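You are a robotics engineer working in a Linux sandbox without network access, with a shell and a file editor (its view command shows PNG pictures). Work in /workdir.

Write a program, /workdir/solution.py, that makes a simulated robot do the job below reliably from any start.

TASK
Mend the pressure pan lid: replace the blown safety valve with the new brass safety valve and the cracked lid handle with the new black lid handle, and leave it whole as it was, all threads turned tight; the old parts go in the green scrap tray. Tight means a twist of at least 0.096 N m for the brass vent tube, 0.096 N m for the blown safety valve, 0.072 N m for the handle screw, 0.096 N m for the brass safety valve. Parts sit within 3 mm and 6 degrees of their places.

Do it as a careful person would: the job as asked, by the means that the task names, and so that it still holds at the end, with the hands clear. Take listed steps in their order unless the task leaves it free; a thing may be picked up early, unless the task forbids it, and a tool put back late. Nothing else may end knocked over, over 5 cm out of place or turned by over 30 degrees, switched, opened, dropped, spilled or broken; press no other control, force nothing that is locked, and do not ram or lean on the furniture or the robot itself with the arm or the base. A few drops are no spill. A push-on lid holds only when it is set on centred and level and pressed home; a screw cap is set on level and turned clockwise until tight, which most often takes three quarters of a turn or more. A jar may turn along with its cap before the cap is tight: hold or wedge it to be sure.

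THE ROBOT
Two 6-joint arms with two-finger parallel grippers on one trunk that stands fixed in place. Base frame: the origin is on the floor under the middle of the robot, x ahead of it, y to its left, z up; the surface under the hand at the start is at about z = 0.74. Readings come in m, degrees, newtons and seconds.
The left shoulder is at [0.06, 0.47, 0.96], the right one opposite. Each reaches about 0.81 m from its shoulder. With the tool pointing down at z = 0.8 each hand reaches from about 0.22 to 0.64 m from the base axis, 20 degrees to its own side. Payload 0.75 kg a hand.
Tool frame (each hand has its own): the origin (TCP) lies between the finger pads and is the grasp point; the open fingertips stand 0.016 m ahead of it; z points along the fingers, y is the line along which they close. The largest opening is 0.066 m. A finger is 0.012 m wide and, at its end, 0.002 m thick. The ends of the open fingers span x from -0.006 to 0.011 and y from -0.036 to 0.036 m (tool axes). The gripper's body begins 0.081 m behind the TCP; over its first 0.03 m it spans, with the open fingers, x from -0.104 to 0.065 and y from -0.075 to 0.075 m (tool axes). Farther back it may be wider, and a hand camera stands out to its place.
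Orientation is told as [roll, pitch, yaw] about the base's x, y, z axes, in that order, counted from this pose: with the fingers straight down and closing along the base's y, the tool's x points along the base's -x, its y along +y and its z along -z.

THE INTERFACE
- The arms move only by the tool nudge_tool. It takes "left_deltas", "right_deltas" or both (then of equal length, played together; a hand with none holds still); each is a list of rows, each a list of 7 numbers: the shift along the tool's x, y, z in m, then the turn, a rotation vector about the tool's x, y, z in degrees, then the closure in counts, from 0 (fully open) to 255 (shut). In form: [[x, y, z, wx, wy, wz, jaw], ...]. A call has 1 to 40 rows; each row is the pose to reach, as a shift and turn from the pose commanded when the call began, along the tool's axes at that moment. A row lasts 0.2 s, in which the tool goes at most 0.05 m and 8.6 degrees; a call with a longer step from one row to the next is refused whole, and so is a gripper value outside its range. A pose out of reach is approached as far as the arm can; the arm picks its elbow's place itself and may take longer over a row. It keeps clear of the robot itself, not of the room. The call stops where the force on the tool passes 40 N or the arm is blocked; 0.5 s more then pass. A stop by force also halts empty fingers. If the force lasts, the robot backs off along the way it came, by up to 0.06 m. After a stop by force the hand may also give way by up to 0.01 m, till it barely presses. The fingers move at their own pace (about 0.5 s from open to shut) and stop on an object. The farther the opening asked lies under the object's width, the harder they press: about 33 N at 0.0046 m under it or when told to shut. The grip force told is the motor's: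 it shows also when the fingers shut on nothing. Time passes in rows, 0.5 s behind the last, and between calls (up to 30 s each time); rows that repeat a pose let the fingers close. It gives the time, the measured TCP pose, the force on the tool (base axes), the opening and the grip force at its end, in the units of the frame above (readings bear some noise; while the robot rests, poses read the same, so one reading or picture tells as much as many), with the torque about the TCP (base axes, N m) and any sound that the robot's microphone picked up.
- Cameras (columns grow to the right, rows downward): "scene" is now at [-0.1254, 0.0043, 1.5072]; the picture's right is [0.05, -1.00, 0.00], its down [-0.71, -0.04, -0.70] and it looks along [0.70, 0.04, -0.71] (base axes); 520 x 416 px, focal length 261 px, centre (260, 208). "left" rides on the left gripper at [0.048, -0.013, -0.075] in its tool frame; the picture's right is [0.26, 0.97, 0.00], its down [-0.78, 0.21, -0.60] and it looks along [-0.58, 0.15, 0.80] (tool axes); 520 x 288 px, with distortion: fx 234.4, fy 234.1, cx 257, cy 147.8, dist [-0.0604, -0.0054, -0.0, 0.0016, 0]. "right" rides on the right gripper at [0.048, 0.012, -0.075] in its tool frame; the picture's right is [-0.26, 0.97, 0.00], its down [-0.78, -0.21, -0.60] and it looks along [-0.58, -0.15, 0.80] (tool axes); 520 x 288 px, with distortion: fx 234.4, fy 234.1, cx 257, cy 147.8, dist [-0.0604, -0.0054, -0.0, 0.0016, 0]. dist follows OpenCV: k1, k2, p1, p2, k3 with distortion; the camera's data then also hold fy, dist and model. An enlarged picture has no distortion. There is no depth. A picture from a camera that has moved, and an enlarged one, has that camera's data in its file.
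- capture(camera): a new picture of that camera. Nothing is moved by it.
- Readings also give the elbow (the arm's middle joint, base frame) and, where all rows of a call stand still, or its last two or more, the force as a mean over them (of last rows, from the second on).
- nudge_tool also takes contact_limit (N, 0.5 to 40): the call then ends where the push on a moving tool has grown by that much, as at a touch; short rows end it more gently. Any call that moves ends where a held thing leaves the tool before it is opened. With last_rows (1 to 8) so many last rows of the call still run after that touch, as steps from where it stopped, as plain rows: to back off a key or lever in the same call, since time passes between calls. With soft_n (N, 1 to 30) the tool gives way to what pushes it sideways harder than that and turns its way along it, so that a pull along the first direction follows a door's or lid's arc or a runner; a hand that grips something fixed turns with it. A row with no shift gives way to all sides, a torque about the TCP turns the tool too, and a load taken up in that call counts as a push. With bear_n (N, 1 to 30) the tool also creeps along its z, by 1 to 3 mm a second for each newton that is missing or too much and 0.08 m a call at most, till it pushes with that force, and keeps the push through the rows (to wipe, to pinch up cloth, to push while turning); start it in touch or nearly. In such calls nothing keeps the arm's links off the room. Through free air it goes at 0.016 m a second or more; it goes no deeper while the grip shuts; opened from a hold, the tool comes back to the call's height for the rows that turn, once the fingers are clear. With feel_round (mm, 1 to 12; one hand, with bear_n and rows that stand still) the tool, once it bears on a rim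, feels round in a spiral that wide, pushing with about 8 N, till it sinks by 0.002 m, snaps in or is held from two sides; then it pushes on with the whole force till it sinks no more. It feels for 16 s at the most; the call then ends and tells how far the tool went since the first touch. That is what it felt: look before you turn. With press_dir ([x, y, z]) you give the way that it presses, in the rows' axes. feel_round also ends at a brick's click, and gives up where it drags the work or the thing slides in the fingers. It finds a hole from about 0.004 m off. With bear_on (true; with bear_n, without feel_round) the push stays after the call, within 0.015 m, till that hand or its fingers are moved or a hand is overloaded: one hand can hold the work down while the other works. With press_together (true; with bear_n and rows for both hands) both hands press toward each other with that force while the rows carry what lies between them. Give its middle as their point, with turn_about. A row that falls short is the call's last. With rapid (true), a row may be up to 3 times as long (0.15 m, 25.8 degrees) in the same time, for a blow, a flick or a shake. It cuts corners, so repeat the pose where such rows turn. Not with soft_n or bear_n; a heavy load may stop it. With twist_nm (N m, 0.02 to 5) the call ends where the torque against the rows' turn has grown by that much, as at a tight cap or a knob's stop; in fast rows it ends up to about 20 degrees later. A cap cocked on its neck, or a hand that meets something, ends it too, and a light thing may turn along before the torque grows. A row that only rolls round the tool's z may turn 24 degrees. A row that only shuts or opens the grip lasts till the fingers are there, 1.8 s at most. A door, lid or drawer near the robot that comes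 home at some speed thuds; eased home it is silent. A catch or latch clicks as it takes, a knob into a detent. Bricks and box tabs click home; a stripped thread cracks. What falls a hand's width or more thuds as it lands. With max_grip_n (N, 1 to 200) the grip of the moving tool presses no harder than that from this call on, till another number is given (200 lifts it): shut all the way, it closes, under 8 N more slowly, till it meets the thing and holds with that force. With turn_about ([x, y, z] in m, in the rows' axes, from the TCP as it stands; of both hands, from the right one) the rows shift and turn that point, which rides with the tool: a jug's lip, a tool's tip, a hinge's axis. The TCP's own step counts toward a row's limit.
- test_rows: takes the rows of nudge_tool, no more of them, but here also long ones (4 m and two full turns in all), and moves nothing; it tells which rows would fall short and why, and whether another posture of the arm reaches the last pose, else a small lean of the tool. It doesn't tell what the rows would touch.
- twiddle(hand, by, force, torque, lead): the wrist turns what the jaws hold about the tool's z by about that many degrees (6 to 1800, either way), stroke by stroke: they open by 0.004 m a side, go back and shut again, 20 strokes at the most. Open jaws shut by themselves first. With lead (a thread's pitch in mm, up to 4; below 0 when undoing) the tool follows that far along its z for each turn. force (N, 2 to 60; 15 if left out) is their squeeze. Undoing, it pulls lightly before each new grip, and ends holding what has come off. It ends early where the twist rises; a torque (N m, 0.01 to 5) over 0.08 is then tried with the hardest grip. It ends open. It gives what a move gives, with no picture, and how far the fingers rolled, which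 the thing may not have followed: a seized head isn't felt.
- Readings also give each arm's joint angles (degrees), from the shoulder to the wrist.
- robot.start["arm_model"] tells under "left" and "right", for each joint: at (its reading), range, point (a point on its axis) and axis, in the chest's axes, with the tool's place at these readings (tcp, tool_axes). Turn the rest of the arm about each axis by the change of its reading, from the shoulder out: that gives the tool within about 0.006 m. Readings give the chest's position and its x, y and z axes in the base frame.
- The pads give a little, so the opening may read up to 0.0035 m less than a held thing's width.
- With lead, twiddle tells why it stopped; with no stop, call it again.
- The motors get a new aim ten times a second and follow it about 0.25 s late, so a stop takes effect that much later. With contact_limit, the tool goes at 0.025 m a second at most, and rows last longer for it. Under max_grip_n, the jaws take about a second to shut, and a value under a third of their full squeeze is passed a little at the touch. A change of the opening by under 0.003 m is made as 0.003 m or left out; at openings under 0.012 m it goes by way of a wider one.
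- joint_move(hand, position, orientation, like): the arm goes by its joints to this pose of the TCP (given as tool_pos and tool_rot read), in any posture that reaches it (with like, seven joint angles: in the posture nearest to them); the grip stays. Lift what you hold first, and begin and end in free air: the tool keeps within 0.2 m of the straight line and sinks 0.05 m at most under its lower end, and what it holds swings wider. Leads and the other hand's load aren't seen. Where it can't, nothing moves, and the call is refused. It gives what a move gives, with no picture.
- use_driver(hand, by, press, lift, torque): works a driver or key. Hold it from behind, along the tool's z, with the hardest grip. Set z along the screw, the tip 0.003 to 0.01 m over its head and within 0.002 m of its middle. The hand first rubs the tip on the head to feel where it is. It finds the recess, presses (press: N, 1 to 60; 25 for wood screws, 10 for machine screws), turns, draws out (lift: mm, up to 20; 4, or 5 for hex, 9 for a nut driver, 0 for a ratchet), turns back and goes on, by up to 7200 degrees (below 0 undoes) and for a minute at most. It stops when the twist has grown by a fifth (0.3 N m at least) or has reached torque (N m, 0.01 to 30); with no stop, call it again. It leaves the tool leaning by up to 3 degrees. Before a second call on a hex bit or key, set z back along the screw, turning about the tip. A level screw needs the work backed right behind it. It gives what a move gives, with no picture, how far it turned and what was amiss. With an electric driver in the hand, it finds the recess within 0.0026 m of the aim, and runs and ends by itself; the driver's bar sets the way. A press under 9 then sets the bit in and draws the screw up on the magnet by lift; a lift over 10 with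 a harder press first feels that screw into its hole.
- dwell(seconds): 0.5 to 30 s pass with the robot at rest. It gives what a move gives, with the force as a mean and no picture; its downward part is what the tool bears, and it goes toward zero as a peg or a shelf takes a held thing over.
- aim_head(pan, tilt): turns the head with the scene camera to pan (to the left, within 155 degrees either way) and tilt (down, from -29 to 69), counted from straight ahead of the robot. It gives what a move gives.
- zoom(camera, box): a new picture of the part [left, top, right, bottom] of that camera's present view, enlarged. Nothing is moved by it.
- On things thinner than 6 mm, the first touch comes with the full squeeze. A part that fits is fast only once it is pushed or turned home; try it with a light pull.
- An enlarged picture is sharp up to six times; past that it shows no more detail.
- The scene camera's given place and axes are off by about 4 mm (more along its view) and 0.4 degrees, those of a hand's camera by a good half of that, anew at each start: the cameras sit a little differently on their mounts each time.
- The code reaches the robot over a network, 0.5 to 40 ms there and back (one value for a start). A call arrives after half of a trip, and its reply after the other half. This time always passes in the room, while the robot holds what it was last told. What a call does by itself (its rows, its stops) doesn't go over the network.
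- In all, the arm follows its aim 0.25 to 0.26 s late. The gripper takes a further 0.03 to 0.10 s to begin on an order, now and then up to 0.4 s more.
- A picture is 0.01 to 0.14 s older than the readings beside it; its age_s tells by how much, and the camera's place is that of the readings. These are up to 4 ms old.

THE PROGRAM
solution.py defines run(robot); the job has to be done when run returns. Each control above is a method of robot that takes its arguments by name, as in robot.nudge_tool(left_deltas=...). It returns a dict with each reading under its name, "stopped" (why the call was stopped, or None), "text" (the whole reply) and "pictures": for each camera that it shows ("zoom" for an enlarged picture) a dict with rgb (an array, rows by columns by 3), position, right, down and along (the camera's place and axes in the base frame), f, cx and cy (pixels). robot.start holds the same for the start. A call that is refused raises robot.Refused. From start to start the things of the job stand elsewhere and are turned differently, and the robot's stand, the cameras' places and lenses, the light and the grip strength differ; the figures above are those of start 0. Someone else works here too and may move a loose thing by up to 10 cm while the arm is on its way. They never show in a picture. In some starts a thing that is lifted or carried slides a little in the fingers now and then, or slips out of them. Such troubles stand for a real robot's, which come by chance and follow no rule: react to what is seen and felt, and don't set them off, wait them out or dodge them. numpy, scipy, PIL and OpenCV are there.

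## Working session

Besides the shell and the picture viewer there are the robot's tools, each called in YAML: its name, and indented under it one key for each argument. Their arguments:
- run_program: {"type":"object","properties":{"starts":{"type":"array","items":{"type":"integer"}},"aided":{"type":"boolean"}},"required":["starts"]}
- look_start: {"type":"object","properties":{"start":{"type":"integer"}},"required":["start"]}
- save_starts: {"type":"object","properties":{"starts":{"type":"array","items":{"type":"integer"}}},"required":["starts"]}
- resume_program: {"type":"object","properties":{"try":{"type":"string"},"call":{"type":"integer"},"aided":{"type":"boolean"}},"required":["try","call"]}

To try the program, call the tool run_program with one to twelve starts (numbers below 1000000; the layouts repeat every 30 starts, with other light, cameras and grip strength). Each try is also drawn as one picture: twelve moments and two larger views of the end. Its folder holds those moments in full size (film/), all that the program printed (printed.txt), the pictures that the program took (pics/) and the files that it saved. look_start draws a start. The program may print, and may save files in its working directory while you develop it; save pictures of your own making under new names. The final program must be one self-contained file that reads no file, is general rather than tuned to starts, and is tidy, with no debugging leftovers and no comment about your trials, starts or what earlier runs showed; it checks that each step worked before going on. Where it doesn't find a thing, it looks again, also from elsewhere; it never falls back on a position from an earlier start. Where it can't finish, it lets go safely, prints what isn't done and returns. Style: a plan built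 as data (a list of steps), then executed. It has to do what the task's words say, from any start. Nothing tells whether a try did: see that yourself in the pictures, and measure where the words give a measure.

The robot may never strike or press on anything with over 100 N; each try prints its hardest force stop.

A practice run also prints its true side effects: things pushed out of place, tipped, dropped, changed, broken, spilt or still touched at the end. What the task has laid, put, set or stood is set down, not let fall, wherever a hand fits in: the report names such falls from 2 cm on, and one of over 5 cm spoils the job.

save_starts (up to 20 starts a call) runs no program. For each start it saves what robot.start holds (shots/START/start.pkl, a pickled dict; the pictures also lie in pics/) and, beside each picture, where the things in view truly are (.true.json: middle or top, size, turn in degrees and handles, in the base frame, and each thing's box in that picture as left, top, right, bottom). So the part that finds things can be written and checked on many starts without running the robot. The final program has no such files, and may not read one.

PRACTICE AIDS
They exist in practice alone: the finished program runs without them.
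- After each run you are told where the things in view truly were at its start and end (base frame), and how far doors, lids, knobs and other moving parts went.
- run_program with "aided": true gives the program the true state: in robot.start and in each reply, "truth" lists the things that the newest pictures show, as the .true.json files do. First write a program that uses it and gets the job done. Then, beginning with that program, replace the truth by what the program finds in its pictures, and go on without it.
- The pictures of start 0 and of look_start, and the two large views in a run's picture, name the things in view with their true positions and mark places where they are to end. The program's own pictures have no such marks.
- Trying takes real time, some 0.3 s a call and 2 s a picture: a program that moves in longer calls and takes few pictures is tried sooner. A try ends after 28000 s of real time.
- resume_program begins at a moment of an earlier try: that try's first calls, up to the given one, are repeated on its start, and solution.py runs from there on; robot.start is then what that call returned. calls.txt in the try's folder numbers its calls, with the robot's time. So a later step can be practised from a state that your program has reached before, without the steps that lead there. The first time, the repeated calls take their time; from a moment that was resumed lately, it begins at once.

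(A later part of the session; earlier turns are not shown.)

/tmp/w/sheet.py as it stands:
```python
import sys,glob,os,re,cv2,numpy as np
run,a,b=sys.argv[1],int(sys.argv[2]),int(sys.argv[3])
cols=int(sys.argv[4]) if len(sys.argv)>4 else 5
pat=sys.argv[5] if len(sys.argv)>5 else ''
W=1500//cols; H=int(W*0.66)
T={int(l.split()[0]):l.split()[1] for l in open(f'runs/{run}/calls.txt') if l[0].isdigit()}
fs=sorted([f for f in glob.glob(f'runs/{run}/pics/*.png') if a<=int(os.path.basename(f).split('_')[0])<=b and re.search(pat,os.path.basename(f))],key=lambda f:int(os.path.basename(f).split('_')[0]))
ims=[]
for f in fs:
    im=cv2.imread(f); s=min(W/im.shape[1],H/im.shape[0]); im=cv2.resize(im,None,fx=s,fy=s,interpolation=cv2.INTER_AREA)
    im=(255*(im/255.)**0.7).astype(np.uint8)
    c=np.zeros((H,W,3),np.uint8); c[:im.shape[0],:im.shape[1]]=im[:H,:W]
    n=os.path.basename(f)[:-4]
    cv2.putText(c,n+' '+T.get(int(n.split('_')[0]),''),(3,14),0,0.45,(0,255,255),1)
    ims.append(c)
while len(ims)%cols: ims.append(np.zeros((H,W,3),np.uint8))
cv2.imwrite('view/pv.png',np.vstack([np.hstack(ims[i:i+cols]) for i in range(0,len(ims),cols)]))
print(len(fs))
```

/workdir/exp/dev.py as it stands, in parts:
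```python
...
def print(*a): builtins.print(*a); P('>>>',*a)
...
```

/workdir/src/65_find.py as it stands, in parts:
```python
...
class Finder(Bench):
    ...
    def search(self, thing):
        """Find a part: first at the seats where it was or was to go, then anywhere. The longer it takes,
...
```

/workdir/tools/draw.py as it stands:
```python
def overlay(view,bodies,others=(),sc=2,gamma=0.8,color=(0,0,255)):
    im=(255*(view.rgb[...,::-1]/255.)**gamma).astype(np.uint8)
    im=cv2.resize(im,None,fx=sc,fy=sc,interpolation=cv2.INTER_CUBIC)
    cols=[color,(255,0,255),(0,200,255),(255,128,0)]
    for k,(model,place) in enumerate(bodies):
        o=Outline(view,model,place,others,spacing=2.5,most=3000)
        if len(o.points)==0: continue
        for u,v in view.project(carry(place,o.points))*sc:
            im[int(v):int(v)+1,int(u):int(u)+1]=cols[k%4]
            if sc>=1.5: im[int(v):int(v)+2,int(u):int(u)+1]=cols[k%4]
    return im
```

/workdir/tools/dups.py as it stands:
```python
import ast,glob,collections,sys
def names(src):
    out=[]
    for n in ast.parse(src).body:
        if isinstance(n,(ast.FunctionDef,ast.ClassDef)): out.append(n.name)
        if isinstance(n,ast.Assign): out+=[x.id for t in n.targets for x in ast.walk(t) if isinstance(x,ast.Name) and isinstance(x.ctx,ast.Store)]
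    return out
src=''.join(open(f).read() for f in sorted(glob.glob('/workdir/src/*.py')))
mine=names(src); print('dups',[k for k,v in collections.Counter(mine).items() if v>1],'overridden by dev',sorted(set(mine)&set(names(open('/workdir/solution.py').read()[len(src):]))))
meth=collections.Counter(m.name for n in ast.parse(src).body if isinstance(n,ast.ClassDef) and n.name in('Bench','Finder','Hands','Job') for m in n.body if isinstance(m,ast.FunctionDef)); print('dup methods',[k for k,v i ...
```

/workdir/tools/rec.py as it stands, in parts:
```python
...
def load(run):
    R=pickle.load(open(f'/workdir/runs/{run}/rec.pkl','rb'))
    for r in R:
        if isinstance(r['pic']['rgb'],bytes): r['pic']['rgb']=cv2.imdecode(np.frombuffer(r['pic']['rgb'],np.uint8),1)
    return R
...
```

View /workdir/view/pv1.png

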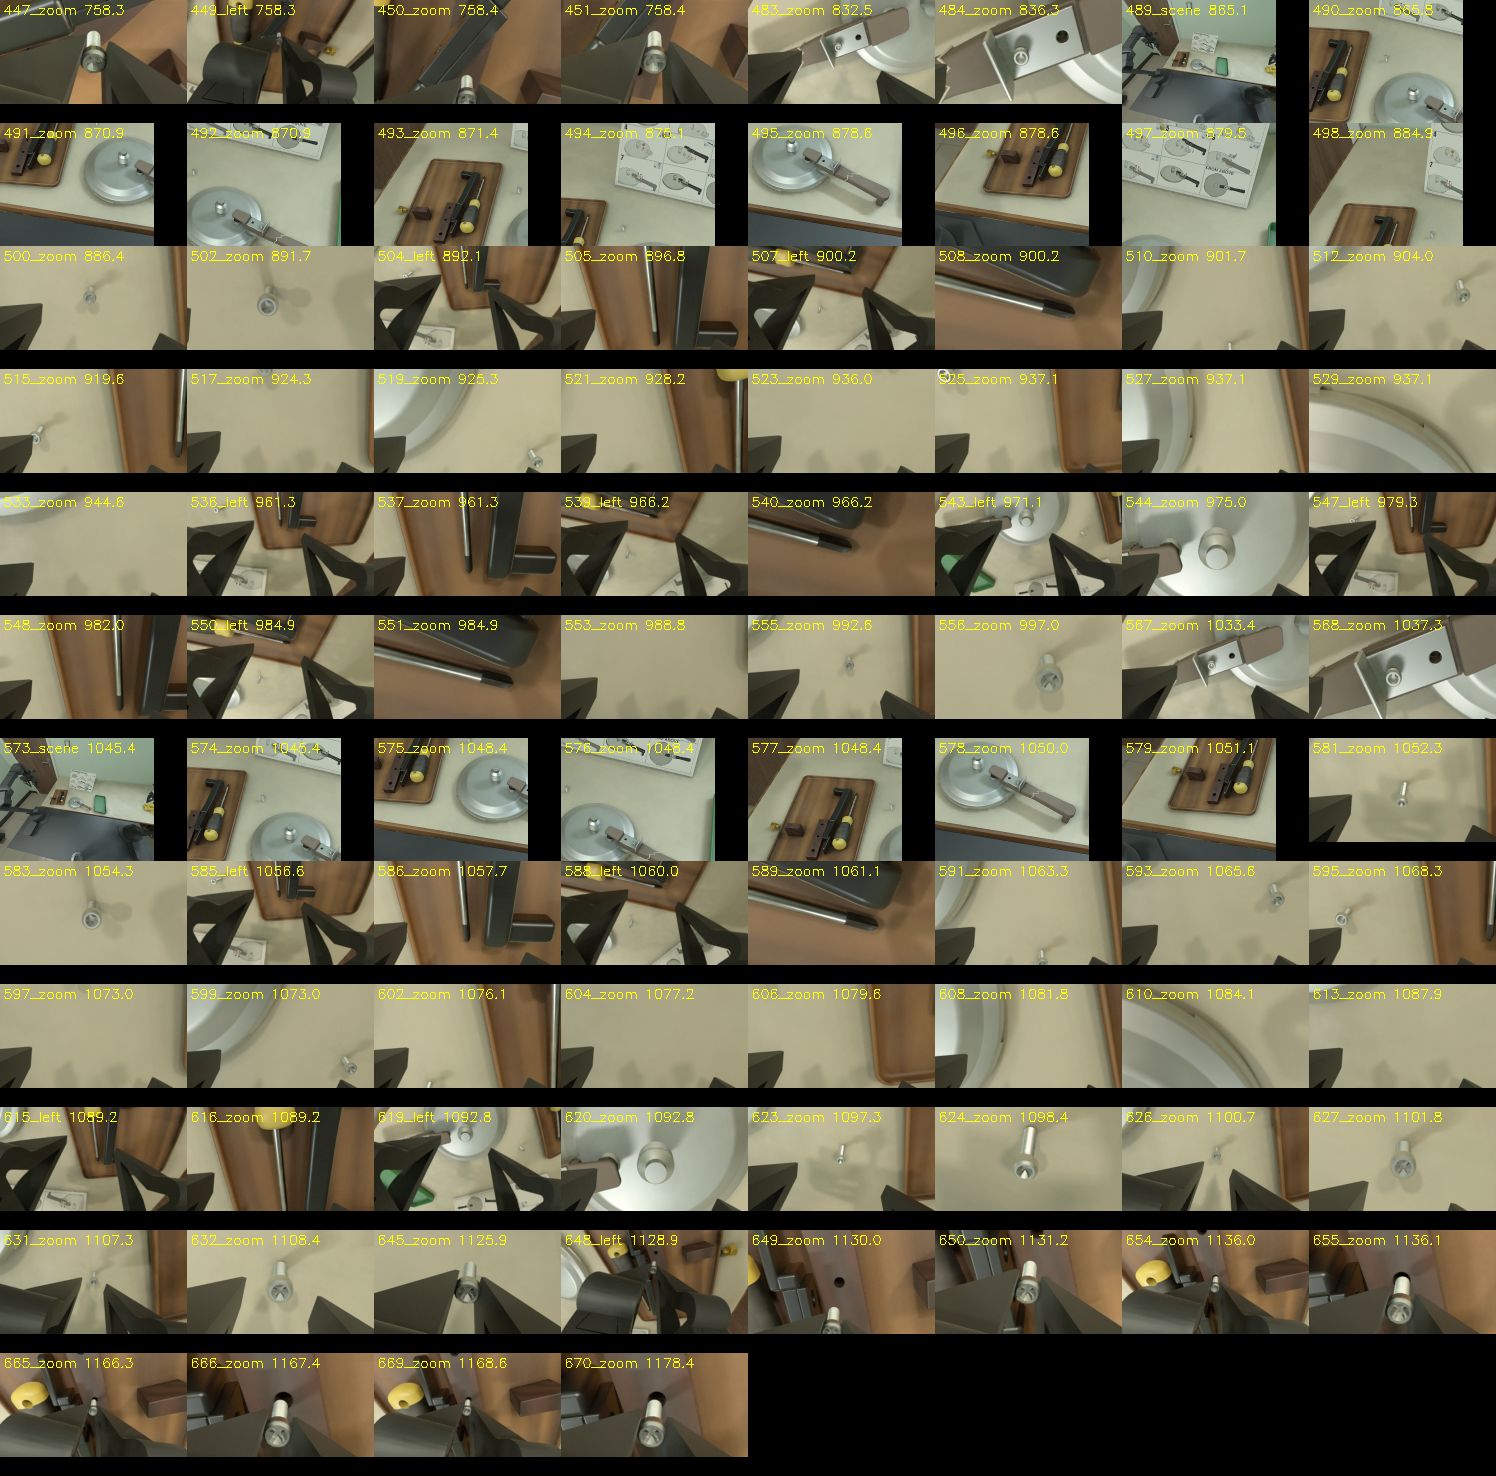

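View /workdir/view/pv2.png

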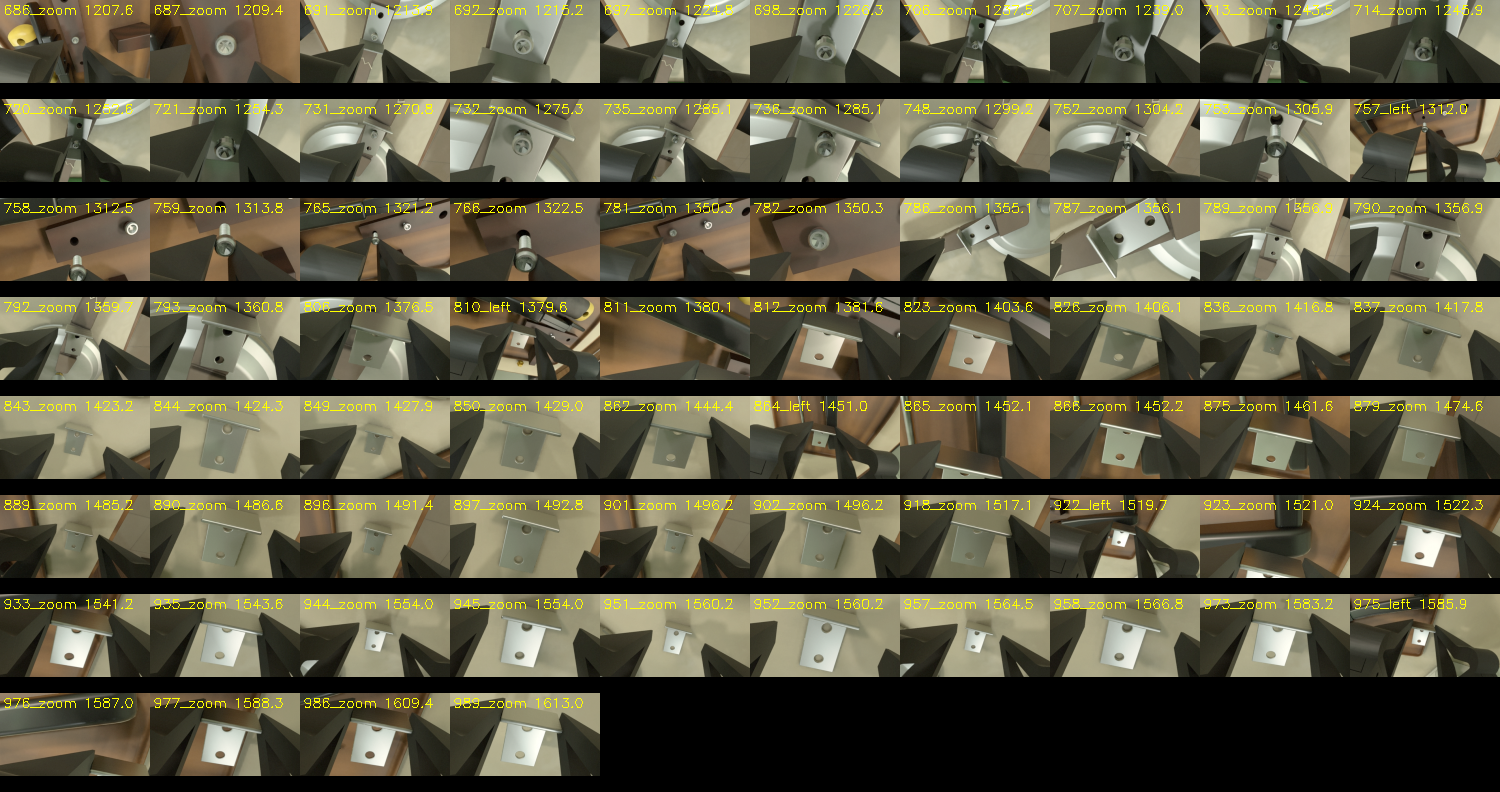

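```bash
cd /workdir && cat exp/watch.py | head -150; cat exp/opt.py; cat tools/rp.py | head -80; ls runs | tail -70 | tr '\n' ' '
```

```text
# ---- finder logging and drop tests
_locate=Finder.locate
def _lc(s,b):
    FITS.clear(); _locate(s,b); P('located',b.name,b.seat[:3,3]*1e3,'y%.1f'%yaw_of(b.seat),np.round(np.array(FITS)*100),true_of(b))
Finder.locate=_lc
logged(Finder,'map_table',lambda s,o,n:('edges',(s.edges*1e3).round().tolist()))
logged(Finder,'guesses',lambda s,o,n,view,thing,postures,middle,half:('  guesses',view.id,middle[:2]*1e3,' '.join('%.2f@%d,%d'%(a,*(p[:2]*1e3)) for a,p in sorted(o,key=lambda g:-g[0])[:3])))
_ident=Finder.identify
def _id(s,t,point):
    LOOKS.append(dict(n=N(),f='identify',state=state(s),thing=t.name,point=point)); FITS.clear(); ok=_ident(s,t,point)
    P(' identify',t.name,point*1e3,'%.2f'%ok.score,*((carry(ok.place,t.kind.middle)*1e3,'t%d'%angle_between(ok.place[:3,2],UP)) if ok.score else ()),'TRUE',[(np.round(np.array(v['centre'])*1e3).tolist(),v['tilt']) for v in TRUTH.get(TRUE_NAME[t.name],(0,[]))[1]]); return ok
Finder.identify=_id
_search=Finder.search
def _se(s,t):
    P('SEARCH',t.name,[ (np.round(np.array(v['centre'])*1e3).tolist(),v['tilt']) for v in TRUTH.get(TRUE_NAME[t.name],(0,[]))[1]]); _search(s,t); P('FOUND',t.name,ref(t.holder),carry(t.place,t.kind.middle)*1e3,'t%d'%angle_between(t.place[:3,2],UP))
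Finder.search=_se
logged(Fitting,'learn',lambda s,o,n:('  learnt',s.error*1e3,'height %.1f'%(s.height*1e3)))
logged(Fitting,'sink',lambda s,o,n,height,spare=0.0:('  sunk to %.1f'%(s.height*1e3),'aside',(carry(s.arm.place,s.foot)-s.point(0))[:2]*1e3,'holes',(s.holes()[:,:2]*1e3).round(1).tolist()))
logged(Hands,'plug',lambda s,o,n,way:('  PLUGGED',way.thing.name,n,'%.1f'%(way.height*1e3)))
logged(Finder,'is_at',lambda s,o,n,thing,holder,seat:('  is_at',thing.name,ref(holder),o))
logged(Arm,'meets_body',lambda s,o,n,joints:('    meets_body',o))
STOP_AT[0]=None; MAX_SETBACKS[0]=10; DEADLINE[0]=8800
"""Offline replay. from rp import *; R=Run('024_start5'); R.show(n)"""
import glob,sys,pickle,time,os
os.makedirs('/tmp/rp',exist_ok=True); _cwd=os.getcwd(); os.chdir('/tmp/rp')
for f in sorted(glob.glob('/workdir/src/*.py'))+['/workdir/exp/dev.py','/workdir/tools/draw.py']: exec(compile(open(f).read(),f,'exec'))
os.chdir(_cwd)
print=builtins.print
QUIET=[False]
def P(*a):
    if not QUIET[0]: builtins.print(*a)
class FakeRobot:
    class Refused(Exception): pass
    def __init__(s,start): s.start=start
    def test_rows(s,**k): return {"text":"ok"}
class Run:
    def __init__(s,name):
        s.D=pickle.load(open(f'/workdir/runs/{name}/calls.pkl','rb')); s.pics=pickle.load(open(f'/workdir/runs/{name}/pics.pkl','rb'))
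        s.job=Job(FakeRobot(with_pictures(s.D['begin']))); s.looks=s.D['looks']
    def call(s,n): return s.D['calls'][n-1-s.D['base']]
    def picture(s,n):
        p=s.pics[n]; return dict(p,rgb=cv2.imdecode(np.frombuffer(p['rgb'],np.uint8),1))
    def look(s,n,f=None,k=0): return [l for l in s.looks if l['n']==n and f in(None,l['f'])][k]
    def at(s,l,after=False):
        restore(s.job,l['after' if after and 'after' in l else 'state'],True); arm=getattr(s.job,l['arm'])
        return arm,[View(s.picture(i),arm.place@arm.mount) for i,_ in l['views']]
    def drawn(s,n,sc=1.5,raw=False,which=None):
        l=[l for l in s.looks if l['n']==n][-1]; arm,views=s.at(l,True); out=[]
        for v in (views if which is None else [views[which]]):
            bodies=[(t.kind.model,t.place) for t in s.job.known()]
            out.append(cv2.resize(v.rgb[...,::-1],None,fx=sc,fy=sc,interpolation=cv2.INTER_CUBIC) if raw else overlay(v,bodies+[(fingers(arm.opening),arm.place)],[arm.in_view()],sc))
        return out
def save(name,ims,cols=2):
    h=max(i.shape[0] for i in ims); w=max(i.shape[1] for i in ims); rows=-(-len(ims)//cols); out=np.zeros((rows*h,cols*w,3),np.uint8)
    for k,i in enumerate(ims): out[k//cols*h:k//cols*h+i.shape[0],k%cols*w:k%cols*w+i.shape[1]]=i
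    cv2.imwrite(f'/workdir/view/{name}.png',out)
037_start11 037_start15 037_start2 037_start3 037_start4 037_start5 037_start6 037_start7 037_start8 037_start9 038_start60 038_start61 038_start62 038_start64 038_start67 038_start68 038_start69 038_start70 038_start71 038_start72 038_start73 038_start78 039_start100 039_start107 039_start65 039_start66 039_start74 039_start75 039_start76 039_start79 039_start90 039_start93 039_start94 039_start97 040_start60 040_start61 040_start62 040_start64 040_start65 040_start67 040_start69 040_start72 040_start73 040_start78 040_start79 040_start97 041_start101 041_start102 041_start103 041_start104 041_start105 041_start106 041_start91 041_start92 041_start95 041_start96 041_start98 041_start99 042_start108 042_start109 042_start20 042_start21 042_start22 042_start23 042_start24 042_start25 042_start26 042_start27 042_start28 042_start29 
```

```bash
cd /workdir && python3 /tmp/w/sheet.py 042_start108 436 452 3
```

```text
6
```

View /workdir/view/pv.png

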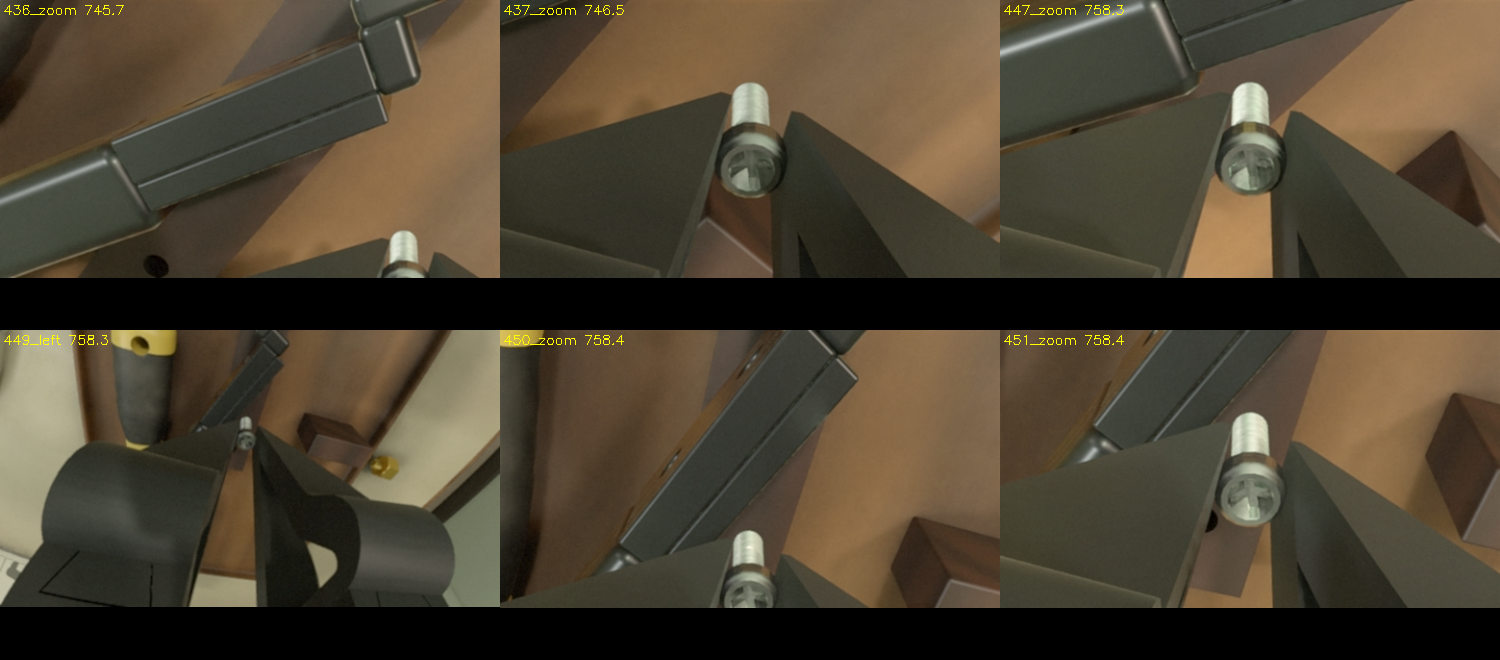

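```bash
cd /workdir && cat exp/dev.py | head -120; cat mk.sh
```

```text
# ======== dev only
import pickle,time as _time,traceback,base64,builtins
np.set_printoptions(precision=1,suppress=True,linewidth=200)
CALLS=[]; PICS={}; LOOKS=[]; STATES={}; TRUTH={}; BASE=[0]; JOB=[None]; T0=_time.time(); LOG=open('log.txt','w')
def N(): return BASE[0]+len(CALLS)
def P(*a): builtins.print('#%d'%N(),*a,file=LOG); LOG.flush()
def print(*a): builtins.print(*a); P('>>>',*a)
def tw(a,b,about=(0,0,0)): return twist_of(inv(a)@b,np.array(about,float))*[1e3,1e3,1e3,1,1,1]
def note(truth):
    for t in truth or []:
        if 'centre' in t and not(t['name']=='pressure pan lid' and t['centre'][2]>0.84):
            TRUTH.setdefault(t['name'],{})
    for name in {t['name'] for t in truth or [] if 'centre' in t}:
        TRUTH[name]=(N(),[t for t in truth if t['name']==name and 'centre' in t])
TRUE_NAME={'lid':'pressure pan lid','repair tray':'repair tray','scrap tray':'green scrap tray','cracked handle':'cracked lid handle','guard':'steel hand guard','inner screw':'handle screw','outer screw':'handle screw','blown valve':'blown safety valve','new valve':'brass safety valve','new handle':'black lid handle','screwdriver':'cross screwdriver'}
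def true_of(thing):
    n,ts=TRUTH.get(TRUE_NAME[thing.name]) or (0,[])
    if not ts or N()-n>4: return ''
    pts=carry(thing.place,np.vstack([p.points for p in thing.kind.model])); mid=(pts.min(0)+pts.max(0))/2
    t=min(ts,key=lambda t:np.linalg.norm(np.array(t['centre'])-mid))
    return 'TRUE %s y%d t%d'%(' '.join('%d'%round(x*1e3) for x in t['centre']),t['yaw'],t['tilt'])
_call=Link.call
def _spy(s,control,**k):
    if _time.time()-T0>DEADLINE[0]: raise Halt()
    try: r=_call(s,control,**k)
    except s.robot.Refused as e: P('REFUSED',control,e); raise
    CALLS.append(dict(control=control,args=k,reply={a:v for a,v in r.items() if a not in('pictures','text')}))
    note(r.get('truth'))
    if r.get('stopped'): P('STOPPED',r['stopped'])
    extra=[l for l in r.get('text','').split('\n') if any(w in l for w in('sound','heard','microph'))]
    if extra: P('SOUND',extra)
    for c,p in r.get('pictures',{}).items():
        if control in('capture','zoom'):
            p['id']=N(); PICS[N()]=dict(p,rgb=cv2.imencode('.jpg',np.asarray(p['rgb']),[cv2.IMWRITE_JPEG_QUALITY,96,cv2.IMWRITE_JPEG_SAMPLING_FACTOR,cv2.IMWRITE_JPEG_SAMPLING_FACTOR_444])[1].tobytes(),cam=k['camera'])
    return r
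Link.call=_spy
_vi=View.__init__
def _v(s,picture,camera=None): _vi(s,picture,camera); s.id=picture.get('id')
View.__init__=_v
def ref(x): return None if x is None else getattr(x,'side',None) or x.name
ARMF=('offsets','doubt','learnt_at','mount','jaw','aim','touching','calibrated','shunned')
def state(job):
    return pickle.dumps(dict(call=N(),now={k:v for k,v in job.link.now.items() if k not in('pictures','text','truth','arm_model')},
        arms=[{n:getattr(a,n) for n in ARMF} for a in job.arms],
        things={n:{k:(ref(v) if k in('holder','viewer') else [(ref(h),x) for h,x in v] if k=='hints' else v) for k,v in t.__dict__.items() if k not in('kind','post')} for n,t in job.things.items()},
        job={k:v for k,v in job.__dict__.items() if isinstance(v,(np.ndarray,float,int,str,tuple)) and k not in('arms','bases')}))
def restore(job,blob,now=False):
    S=pickle.loads(blob); by=lambda n: None if n is None else job.things.get(n) or getattr(job,n)
    if now: job.link.now=S['now']
    for a,d in zip(job.arms,S['arms']): a.__dict__.update(d); a.read()
    for n,d in S['things'].items(): job.things[n].__dict__.update({k:(by(v) if k in('holder','viewer') else [(by(h),x) for h,x in v] if k=='hints' else v) for k,v in d.items()})
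    job.__dict__.update(S['job']); return S
def begin_of(robot):
    st={k:v for k,v in robot.start.items() if k not in('pictures','text')}
    st['pictures']={c:dict(p,rgb=np.zeros_like(np.asarray(p['rgb']))[...,:1].astype(bool).astype(np.uint8)) for c,p in robot.start['pictures'].items()}
    for p in st['pictures'].values(): p['shape']=p.pop('rgb').shape[:2]
    return st
def with_pictures(st):
    return dict(st,pictures={c:dict(p,rgb=np.zeros((*p['shape'],3),np.uint8)) for c,p in st['pictures'].items()})
BEGIN={}
def dump():
    pickle.dump(dict(calls=CALLS,base=BASE[0],looks=LOOKS,states=STATES,begin=BEGIN),open('calls.pkl','wb')); pickle.dump(PICS,open('pics.pkl','wb'))
LAST=[None]
_fa=find_any
def find_any(*a):
    out=_fa(*a); LAST[0]=(out[0].score,out[0].count,out[1]); return out
_sight=Bench.sight
def _s(s,arm,views,base,point,without=None):
    LOOKS.append(dict(n=N(),f='sight',state=state(s),arm=arm.side,views=[(v.id,v.camera) for v in views],thing=base.name,point=point,without=ref(without)))
    old=inv(arm.place)@base.place; about=carry(inv(base.place),point); t=_time.time()
    ok=_sight(s,arm,views,base,point,without); LOOKS[-1].update(after=state(s),score=LAST[0][0])
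    P('  sight',arm.side[0],base.name,'%.2f n%d w%d'%LAST[0],tw(old,inv(arm.place)@base.place,about),'offs',arm.offsets,'at %d %d y%.1f'%(*(base.place[:2,3]*1e3).round(),yaw_of(base.place)),true_of(base),'%.1fs'%(_time.time()-t)); return ok
Bench.sight=_s
_refit=Bench.refit
def _r(s,arm,views,thing,slacks):
    LOOKS.append(dict(n=N(),f='refit',state=state(s),arm=arm.side,views=[(v.id,v.camera) for v in views],thing=thing.name,slacks=slacks))
    old=thing.place; ok=_refit(s,arm,views,thing,slacks); LOOKS[-1].update(after=state(s),score=LAST[0][0])
    fr=arm.place if thing.holder is arm else thing.holder.place if thing.holder else np.eye(4)
    P('  refit',arm.side[0],thing.name,'%.2f n%d w%d'%LAST[0],'moved',twist_of(inv(fr)@thing.place@inv(old)@fr,carry(inv(fr)@old,thing.kind.focus))*[1e3,1e3,1e3,1,1,1],'on',ref(thing.holder),thing.seat[:3,3]*1e3,'y%d t%d'%(yaw_of(thing.seat),angle_between(thing.place[:3,2],UP)),true_of(thing)); return ok
Bench.refit=_r
def logged(cls,name,fmt):
    f=getattr(cls,name)
    def g(s,*a,**k):
        n=N(); out=f(s,*a,**k); P(*fmt(s,out,N()-n,*a,**k)); return out
    setattr(cls,name,g)
logged(Arm,'settle',lambda s,o,n,goal,point=TIP,**k:('    settle',n,s.miss(goal,point)*[1e3,1e3,1e3,1,1,1]))
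logged(Arm,'line_up',lambda s,o,n,goal,point=TIP,**k:('    line_up',n,s.miss(goal,point)*[1e3,1e3,1e3,1,1,1]))
logged(Arm,'plumb',lambda s,o,n,level,point=TIP:('    plumb off %.1f'%((s.height(point)-level)*1e3),'F',s.force))
logged(Arm,'sink',lambda s,o,n,level,point=TIP,*a,**k:('    sink',n,'left %.1f'%(o*1e3),'xyz',carry(s.place,point)*1e3,'F',s.force))
logged(Arm,'grip',lambda s,o,n,opening:('    grip',s.side[0],opening,'%.1f'%(o*1e3),s.link.now[s.side+'_grip_force']))
logged(Arm,'bear',lambda s,o,n,newtons=0:('    bear',newtons,'xyz',carry(s.place,TIP)*1e3,'F',s.force))
logged(Arm,'roll',lambda s,o,n,degrees,pace=23.5,**k:('    roll %.1f'%degrees,k,'q %.1f'%s.joints[5],'T %.3f'%s.torque,'op %.1f'%(s.opening*1e3)))
logged(Arm,'strokes',lambda s,o,n,starts,end:('    strokes',len(starts),'%.0f'%starts[0],end,'xyz',carry(s.place,TIP)*1e3,'F',s.force,'op %.1f T %.2f'%(s.opening*1e3,s.torque),'real',round(_time.time()-T0)))
logged(Arm,'calibrate',lambda s,o,n:('calibrated',s.side,s.mount[:3,3]*1e3))
logged(Bench,'travel',lambda s,o,n,arm,goal,opening=None:('   travel',arm.side[0],n,'to',carry(goal,TIP)*1e3,'miss',arm.miss(goal,TIP)*[1e3,1e3,1e3,1,1,1]))
logged(Job,'wrench',lambda s,o,n,part,sign,needed:('  WRENCHED',part.name,sign,'calls',n,'wound %d'%part.wound,true_of(part)))
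_tb=sameness
def sameness(a,b):
    o=_tb(a,b); P('  sameness %.2f'%o); return o
logged(Job,'trim',lambda s,o,n,arm,thing:('  trimmed',n,tw(s.lid.place,thing.place,thing.kind.foot)))
logged(Job,'set_down',lambda s,o,n,arm,thing:('  SET DOWN',thing.name,n,ref(thing.holder),thing.lost))
logged(Job,'straighten',lambda s,o,n,arm,thing:('  STRAIGHTENED',thing.name,n,'%.1f'%(s.misfit(thing)*1e3)))
logged(Job,'mount',lambda s,o,n,thing:('  mounted',thing.name,n,'%.1f'%(s.misfit(thing)*1e3)))
Arm.torque=property(lambda s:float(-s.reading("torque")@s.told[:3,2]))
FINDS=[]; _find=find
def find(*a,**k):
    o=_find(*a,**k); FINDS.append(o); del FINDS[:-4]; return o
logged(Job,'lid_follows',lambda s,o,n,arm,start,h:('  follows',o,'up',(carry(arm.place,TIP)-start)*1e3,['%.2f %s'%(f.score,((carry(f.place@inv(s.lid.place),start)-start)*1e3).round()) for f in FINDS[-2:]],true_of(s.lid),'F',arm.force))
logged(Job,'askew',lambda s,o,n,plate:('  askew',plate.name,o,tw(np.eye(4),plate.seat,plate.kind.middle),true_of(plate),true_of(s.lid)))
logged(Job,'engage',lambda s,o,n,part,sign:('  engage',n,'rise %.1f wound %d'%(part.rise*1e3,part.wound),'tip',carry(inv(s.lid.place)@s.left.place,TIP)*1e3-part.seat[:3,3]*[1e3,1e3,0]))
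FITS=[]; _fit=fit
def fit(*a,**k):
    o=_fit(*a,**k); FITS.append(o.score); return o
def lean(T): return round(angle_between(T[:3,2],-UP))
_seize=Hands.seize
def _sz(s,arm,thing,c):
    T=thing.place@c.grip.tool; P(' TAKE',arm.side,thing.name,'cost %.1f'%c.cost,'lean',lean(T),'open',round(c.opening*1e3),'tip',carry(c.grip.tool,TIP)*1e3,'q',arm.posture(T).round()); _seize(s,arm,thing,c)
Hands.seize=_sz
_put=Hands.put
#!/bin/bash
cat src/*.py exp/dev.py "$@" > solution.py; python3 -c "import ast;ast.parse(open('solution.py').read())"
python3 tools/dups.py
```

```bash
cd /workdir && cat src/50_things.py; grep -n "HANDLE" -A14 src/30_models.py | sed -n 1,60p
```

```text
# ---------------------------------------------------------------- what is known of the things

Grip = namedtuple("Grip", "tool width cost")
Thread = namedtuple("Thread", "pitch length period width opening leeway press twist")
Post = namedtuple("Post", "seat tool half rest")


def grips(pinches, pads):
    """All ways to hold a thing, each as the tool's pose in the thing's frame. A pinch is a point, the line
    to close along, the width there and a cost; a pad is where that point lies on the fingers, and a cost."""
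    for point, line, width, cost in pinches:
        for y in (unit(line), -unit(line)):
            for angle in np.arange(0, 360, 7.5):
                x = turn(y * angle) @ unit(np.cross(y, UP + (1e-6, 0, 0)))
                rot = np.array([x, y, np.cross(x, y)]).T
                for across, deep, extra in pads:
                    tool = pose(np.array(point) * MM - rot @ (TIP + (across * MM, 0, -deep * MM)), rot)
                    yield Grip(tool, width * MM, cost + extra)


def round_about(point, angles, width, cost=0.0):
    return [(point, turn((0, 0, angle))[:, 0], width, cost) for angle in angles]


class Kind:
    """One sort of thing: where to look at it (`focus`, in pictures so high), the point that goes first into
    its seat (`foot`), how to hold it, which of its sides can lie down, and at what `slants` to the first of these
    it may be let go as well."""

    def __init__(self, model, focus, spans, foot=(0, 0, 0), pinches=(), pads=(), downs=(), thread=None, slants=()):
        self.model, self.spans, self.thread = model, spans, thread
        self.focus, self.foot = np.array(focus) * MM, np.array(foot) * MM
        self.grips = list(grips(pinches, pads))
        self.spins = range(0, 360, thread.period or 30) if thread else [0]
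        corners = np.vstack([part.points for part in model])
        self.size = np.ptp(corners, axis=0).max()
        self.points = samples(model, self.size / 16)
        self.body = np.vstack([part.middle + 0.6 * (samples([part], self.size / 5) - part.middle)
                               for part in model if part.blocks])
        faces, self.middle = ConvexHull(corners).equations[:, :3], (corners.min(0) + corners.max(0)) / 2

        def lying(tilt):
            return shift(*-carry(tilt, self.middle)[:2], -carry(tilt, corners)[:, 2].min()) @ tilt

        self.rests = [lying(pose(rot=align(faces[(faces @ unit(down)).argmax()], -UP))) for down in downs]
        self.slants = [lying(pose(rot=turn(slant)) @ self.rests[0]) for slant in slants]
        if thread:
            self.leans = [lying(pose(rot=turn(tilt * Y)) @ spin(angle)) for tilt in (0, 22, 45, 65, 90, 115, 135, 158)
                          for angle in range(0, thread.period or 1, 30)]
        else:
            tilts = [0 * X, 22 * X, -22 * X] + [side * Y * min(22, 2 / self.size) for side in (-1, 1)]
            self.leans = [lying(pose(rot=turn(tilt)) @ rest) for rest in self.rests for tilt in tilts]

    def settled(self, place):
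        """How a part that is let go on the table comes to lie: it rocks onto the nearest side that can lie down."""
        ups = np.array([(rest @ spin(angle))[2, :3] for rest in self.rests for angle in self.spins]) @ place[:3, :3].T
        pivot = carry(place, self.points[(self.points @ place[2, :3]).argmin()])
        rocked = pose(pivot, align(ups[ups[:, 2].argmax()], UP)) @ pose(-pivot) @ place
        return shift(0, 0, TABLE - carry(rocked, self.points)[:, 2].min()) @ rocked

    def turned(self, postures):
        """Postures in all the headings, some degrees apart, in which they look different."""
        def period(posture):
            return self.thread.period or 1 if self.thread and abs(posture[2, 2]) > 0.99 else 360
        step = 15 if self.size < 0.1 else 5
        return [spin(heading) @ posture for posture in postures for heading in range(0, period(posture), step)]


SCREWS = Kind(SCREW, (0, 0, -4), (0.10, 0.036), (0, 0, -18),
              round_about((0, 0, 1.5), range(0, 180, 30), 9.0) + round_about((0, 0, -13), range(0, 180, 30), 5.0, 12.0)
              + [((0, 0, -7), UP, 22, 14.0)],
              [(2.8, 4, 0), (5, 3.5, 0.8), (2.8, 2.2, 0.8), (5, 2, 1.4)], [(1, 0, -0.1), UP],
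              Thread(0.8 * MM, 4.8 * MM, None, 9 * MM, 0.013, 1.2 * MM, 6, 0.13), [45 * Y])
VALVES = Kind(VALVE, (0, 0, 3), (0.10, 0.04), (0, 0, -7),
              round_about((0, 0, 5.5), (30, 90, 150), 17.9) + round_about((0, 0, 5.5), (0, 60, 120), 20.7, 2.0)
              + [((0, 0, 2.5), UP, 19, 12.0)],
              [(2, 6, 0), (4, 4, 0.4), (5, 2.5, 1.0)], [-UP, (0.866, 0.5, 0), UP],
              Thread(1.3 * MM, 4.0 * MM, 60, 18 * MM, 0.028, 1.6 * MM, 14, 0.2), [110 * X])
GUARDS = Kind(GUARD, (105, 0, 54), (0.11, 0.055), (98, 0, 50),
              [((122, 0, 63), Y, 33.6, 0), ((100, 0, 51), Y, 26, 3), ((88, 0, 51), UP, 2, 3), ((122, 0, 64), X, 2, 3)],
              [(2.5, 6, 0), (4, 3, 1)], [-UP, X, (-0.09, 1, 0), (-0.09, -1, 0), (-0.41, 0, 0.91)],
              slants=[40 * Y, 120 * Y, 40 * X, -40 * X])
HANDLES = Kind(HANDLE, (112, 0, 48), (0.2, 0.075), (98, 0, 36),
               [((x, 0, z), line, width, cost) for x, z, cost in ((112, 44, 0), (140, 41, 0.3), (175, 41, 0.5))
                for line, width in ((Y, 30), (UP, 16))] + [((240.5, 0, 8), X, 15.3, 3)],
               [(3, 5.5, 0), (4, 3, 1)], [(-0.2, 0, -1), Y, -Y, (0.05, 0, 1)], slants=[-14 * X, 14 * X])
LIDS = Kind(LID, (85, 0, 45), (0.2, 0.06), pinches=[((95, 0, 40), Y, 30, 0)], pads=[(3, 10, 0), (3, 3, 1)])
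TRAYS = Kind(TRAY, (-50, 0, 19), (0.2, 0.06))
SCRAPS = Kind(SCRAP, (0, 0, 15), (0.3,))
DRIVERS = Kind(DRIVER, (-50, 0, 15), (0.2,))


STEEL = (-0.5, 0.5), (-0.1, 0.3), (28, 256)
BRASS = (0.4, 1.6), (0.15, 0.7), (25, 256)
SOOTY = (-0.3, 0.6), (-0.1, 0.35), (0, 80)
BLACK = (-0.6, 0.35), (-0.1, 0.3), (0, 80)
FADED = (-0.2, 0.5), (-0.1, 0.25), (25, 140)


def work_pose(x, z, lean=0.0):
    return shift(x * MM, 0, z * MM) @ pose(rot=turn((0, -lean, 0)) @ DOWNWARD) @ shift(0, 0, -TIP[2])


INNER = Post(shift(86 * MM, 0, 52 * MM), work_pose(87.2, 52.4), 19, 0)
OUTER = Post(shift(110 * MM, 0, 52 * MM), work_pose(110.2, 53.6, 8), 19, 4)
VENT = Post(shift(46 * MM, 0, 36.4 * MM), work_pose(47, 39.3), 30, 0)


class Thing:
    """A thing and its `seat` on its `holder`: a tray, the lid, an arm or, without one, the table."""

    def __init__(self, name, kind, tint=None, holder=None, seat=None, post=None, seen=True):
        self.name, self.kind, self.tint, self.holder, self.seat, self.post = name, kind, tint, holder, seat, post
        self.seen, self.lost, self.tries = seen, False, 0
        self.viewer, self.stray, self.face, self.hints, self.misses = None, None, None, [], []
        self.wound = self.full if post and holder else 0.0

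    @property
    def full(self):
        """The degrees that take a screw or valve from the start of its thread to its seat; `wound` counts them."""
        return 360 * self.kind.thread.length / self.kind.thread.pitch

    @property
    def rise(self):
        return self.seat[2, 3] - self.post.seat[2, 3]

    @property
    def place(self):
        return self.seat if self.holder is None else self.holder.place @ self.seat

    @property
    def focus(self):
        return carry(self.place, self.kind.focus)

    def discredit(self, place):
        """How much less a place is to be believed for the grips that have failed at places like it."""
        return sum(0.12 if angle_between(place[:3, 2], miss[:3, 2]) < 25 else 0.05 for miss in self.misses
                   if np.linalg.norm(carry(place - miss, self.kind.middle)) < 0.012)

    def put(self, holder, place):
        self.holder, self.seat = holder, place if holder is None else inv(holder.place) @ place


class Spot:
    """Where a thing is to go: any of some seats on a holder, `depth` deep in a hole, which may lead through
    some loose `plates`. A hole wants an upright hand."""

    def __init__(self, holder, seats, depth=0.0, plates=()):
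        self.holder, self.seats, self.depth, self.plates = holder, seats, depth, plates
        self.fuss = 3.2 if depth else 1.0

    def place(self, seat):
        return seat if self.holder is None else self.holder.place @ seat


class Lost(Trouble):
    """A thing is not where it was thought to be."""

    def __init__(self, thing):
        super().__init__(f"the {thing.name} is not where it was")
        thing.lost, thing.hints = True, [(thing.holder, thing.seat)]
56:HANDLE = [box(74, 124, 15, 36, 50),
57-          rounded(sections((36, 9.24, (53.2, 54.4)), (71.1, 11.94, (53.2, 54.4))), 3),
58-          rounded(sections((127.5, 10.7, (36.1, 46)), (160.6, 8.07, (36.1, 46))), 4),
59-          rounded(sections((160.6, 8.07, (36.1, 46)), (242, 11.4, (36.1, 46)), (247.4, 9.25, (36.1, 46)),
60-                           (250.9, 5.7, (36.1, 46))), 4),
61-          rounded(sections((235.9, 7.55, (3, 36)), (245.2, 7.55, (3, 36))), 3)]
62:HANDLE += [Ring(x, 0, 50, 3.16) for x in (86, 110)]
63-LID_RADIUS = 98.3
64-LID = [lathe([(LID_RADIUS, 0), (LID_RADIUS, 17.9)], n=96), lathe([(88.05, 20.3), (75.1, 26.6)], n=96),
65-       lathe([(11, 26.7), (9.5, 36.4)]), lathe([(10.5, 28.7), (9.53, 36.4)], 46), Ring(46, 0, 36.4, 4.4),
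66-       box(75.4, 121.8, 13.55, 21, 36),
67-       lathe([(14.67, 46.7), (14.67, 67.85), (7.8, 71.4)]), lathe([(7.8, 71.4), (7.8, 80.7)])]
68-LID += [part for x in (86, 110) for part in (lathe([(4.82, 36), (4.82, 39.8), (4, 41.45)], x), Ring(x, 0, 41.45, 2.6))]
69-STUDS, STUD_THREAD = 5.4 * MM, 2.65 * MM
70-RACK_TOP, RACK_HOLES = 19.0, ((-30.3, 3.1), (-70.4, 3.1), (-115.5, 4.45))
71-TRAY = basin(160, 110, 17, 5, 12.5) + [box(-134, -12.3, 13, 4, RACK_TOP), box(-66.3, -50.6, 19.5, 4, 40, 65.5)]
72-TRAY += [Ring(x, 0, RACK_TOP, radius, weight=2) for x, radius in RACK_HOLES]
73-SCRAP = basin(149.3, 79.2, 14, 4, 29, 2)
74-DRIVER = moved([lathe([(10, -101), (15.5, -95), (16, -55), (14, -30), (10.5, -17)], n=24, fold=180),
75-                lathe([(10.5, -17), (11, -5), (7, 0)], n=24, fold=180), lathe([(2.5, 0), (2.5, 102)], n=12, fold=180)],
76-               pose((0, 0, 13 * MM), turn((0, 93.4, 0))))
```

```bash
cd /workdir && cat > /tmp/w/hm.py <<'E'
import pickle,glob,numpy as np,os,re
seen=set()
for d in sorted(glob.glob('runs/0[2-4]*_start*')):
    f=d+'/calls.pkl'
    if not os.path.exists(f): continue
    try: D=pickle.load(open(f,'rb'))
    except Exception as e: continue
    if D['base']: continue
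    st={v if not isinstance(v,bytes) else pickle.loads(v)['call']:k for k,v in D['states'].items()}
    last={}; out=[]
    for n,c in enumerate(D['calls'],1):
        for t in c['reply'].get('truth') or []:
            if t['name'] in('black lid handle','brass safety valve','cross screwdriver') and 'centre' in t:
                p=np.array(t['centre']); k=t['name']
                if k not in last: last[k]=(p,t['yaw'],n)
                elif last[k] is not None and np.linalg.norm(p-last[k][0])>0.012:
                    hand=np.array(c['reply']['left_tool_pos']); op=c['reply']['left_opening']
                    step=max([s for s in st if s<=n],default=None)
                    out.append(f"{k[:9]} by {((p-last[k][0])*1e3).round()} yaw {t['yaw']-last[k][1]:.0f} tilt {t['tilt']} calls {last[k][2]}-{n} step {st.get(step)} handdist {np.linalg.norm(hand-p)*1e3:.0f}")
                    last[k]=None
                elif last[k] is not None: last[k]=(last[k][0],last[k][1],n)
    out=[o for o in out if not(o.startswith('black') and re.search(r'step 1[45]',o) and float(o.split()[-1])<90 and False)]
    print(d[5:],len(D['calls']),' | '.join(out))
E
python3 /tmp/w/hm.py 2>&1 | cut -c1-330
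```

```text
Traceback (most recent call last):
  File "/tmp/w/hm.py", line 8, in <module>
    if D['base']: continue
       ~^^^^^^^^
KeyError: 'base'
```

```bash
cd /workdir && sed -i "s/if D\['base'\]: continue/if D.get('base',1): continue/" /tmp/w/hm.py && timeout 300 python3 /tmp/w/hm.py 2>&1 | cut -c1-330 | sed 's/handdist/d/g;s/black lid/H/g;s/brass saf/V/g;s/calls //g'
```

```text
023_start1 71 
023_start9 63 
024_start0 512 
024_start1 535 H by [ 6. 97.  0.] yaw 10 tilt 0 531-532 step 5 d 190 | V by [-12.  54.   1.] yaw 31 tilt 3 531-532 step 5 d 269 | cross scr by [ 27. 102.   0.] yaw 8 tilt 0 531-532 step 5 d 133
024_start11 402 H by [ 86. 216.   0.] yaw -15 tilt 0 398-399 step 4 d 343 | cross scr by [ 52. 221.   0.] yaw -15 tilt 0 398-399 step 4 d 237
024_start2 394 
024_start5 514 
024_start7 326 H by [ 42. 224.   0.] yaw -3 tilt 0 322-323 step 4 d 329 | cross scr by [ 36. 224.   0.] yaw -3 tilt 0 322-323 step 4 d 226
025_start1 337 
026_start1 162 
028_start8 479 
029_start0 666 
029_start1 967 
029_start10 4679 V by [-5.  1. 25.] yaw -1 tilt 1 678-679 step 10 d 10 | H by [-3.  0. 26.] yaw 0 tilt 1 847-848 step 13 d 37
029_start11 1696 
029_start16 915 V by [ 1.  0. 25.] yaw 1 tilt 1 759-760 step 10 d 12 | H by [-30. -66.  -1.] yaw -21 tilt 71 863-864 step 13 d 98 | cross scr by [ -8. -13.   0.] yaw -17 tilt 22 866-867 step t866 d 166
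029_start2 921 V by [ 0.  0. 25.] yaw -2 tilt 1 687-688 step 10 d 14 | H by [-3.  1. 23.] yaw 0 tilt 1 834-835 step 13 d 37
029_start3 1362 V by [ 1.  0. 25.] yaw 1 tilt 90 718-719 step 10 d 12 | H by [-3.  0. 23.] yaw 0 tilt 1 926-927 step 13 d 38
029_start4 1691 V by [-1. -1. 26.] yaw -1 tilt 42 719-720 step 10 d 13 | H by [ 0.  1. 22.] yaw 1 tilt 1 1333-1334 step 13 d 39
029_start5 2481 V by [ 2.  1. 25.] yaw 0 tilt 1 741-742 step 10 d 14 | H by [-1.  0. 23.] yaw 0 tilt 1 871-872 step 13 d 39
029_start7 3788 V by [ 2.  0. 27.] yaw 1 tilt 0 833-834 step 10 d 12 | H by [-2.  2. 24.] yaw 0 tilt 1 1021-1022 step 13 d 37
029_start8 881 V by [ -3. -10.  19.] yaw -44 tilt 90 771-772 step t720 d 12
029_start9 2579 V by [-1.  1. 22.] yaw 0 tilt 91 746-747 step 10 d 18 | H by [-4.  1. 23.] yaw 0 tilt 0 1003-1004 step 13 d 35
030_start16 1282 V by [-1.  1. 25.] yaw 1 tilt 0 756-757 step 10 d 12 | H by [-1.  0. 25.] yaw 0 tilt 1 875-876 step 13 d 37 | cross scr by [ -1. -14.   0.] yaw 0 tilt 22 1260-1261 step t1204 d 86
030_start30 789 
030_start31 995 V by [-2.  0. 21.] yaw 0 tilt 1 737-738 step 10 d 16 | H by [-2.  1. 23.] yaw 0 tilt 0 859-860 step 13 d 38
030_start32 1559 V by [ 0.  1. 26.] yaw -2 tilt 0 651-652 step 10 d 14 | H by [-3.  1. 22.] yaw 0 tilt 0 774-775 step 13 d 37
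030_start33 1207 V by [-2. -1. 23.] yaw -1 tilt 90 616-617 step 10 d 12 | H by [ 2.  0. 25.] yaw 0 tilt 1 774-775 step 13 d 35
030_start34 1487 V by [ 3. -1. 26.] yaw -2 tilt 44 695-696 step 10 d 13 | H by [ 2. -1. 25.] yaw 0 tilt 1 990-991 step 13 d 38 | cross scr by [ 3. -4. 22.] yaw 2 tilt 2 1418-1419 step t1301 d 56
030_start37 2231 V by [-1. -1. 26.] yaw 0 tilt 0 679-680 step 10 d 13 | H by [-3.  2. 25.] yaw 0 tilt 1 863-864 step 13 d 38
030_start41 1541 V by [ 0.  1. 22.] yaw 0 tilt 0 726-727 step 10 d 16 | H by [-1.  0. 23.] yaw 0 tilt 1 891-892 step 13 d 37
030_start42 1017 V by [ 3. -1. 26.] yaw 0 tilt 1 654-655 step 10 d 15 | H by [-3.  0. 20.] yaw 0 tilt 0 771-772 step 13 d 39
030_start47 925 
030_start48 1098 V by [-1.  0. 23.] yaw -2 tilt 90 658-659 step 10 d 14
Traceback (most recent call last):
  File "/tmp/w/hm.py", line 17, in <module>
    hand=np.array(c['reply']['left_tool_pos']); op=c['reply']['left_opening']
                  ~~~~~~~~~~^^^^^^^^^^^^^^^^^
KeyError: 'left_tool_pos'
```

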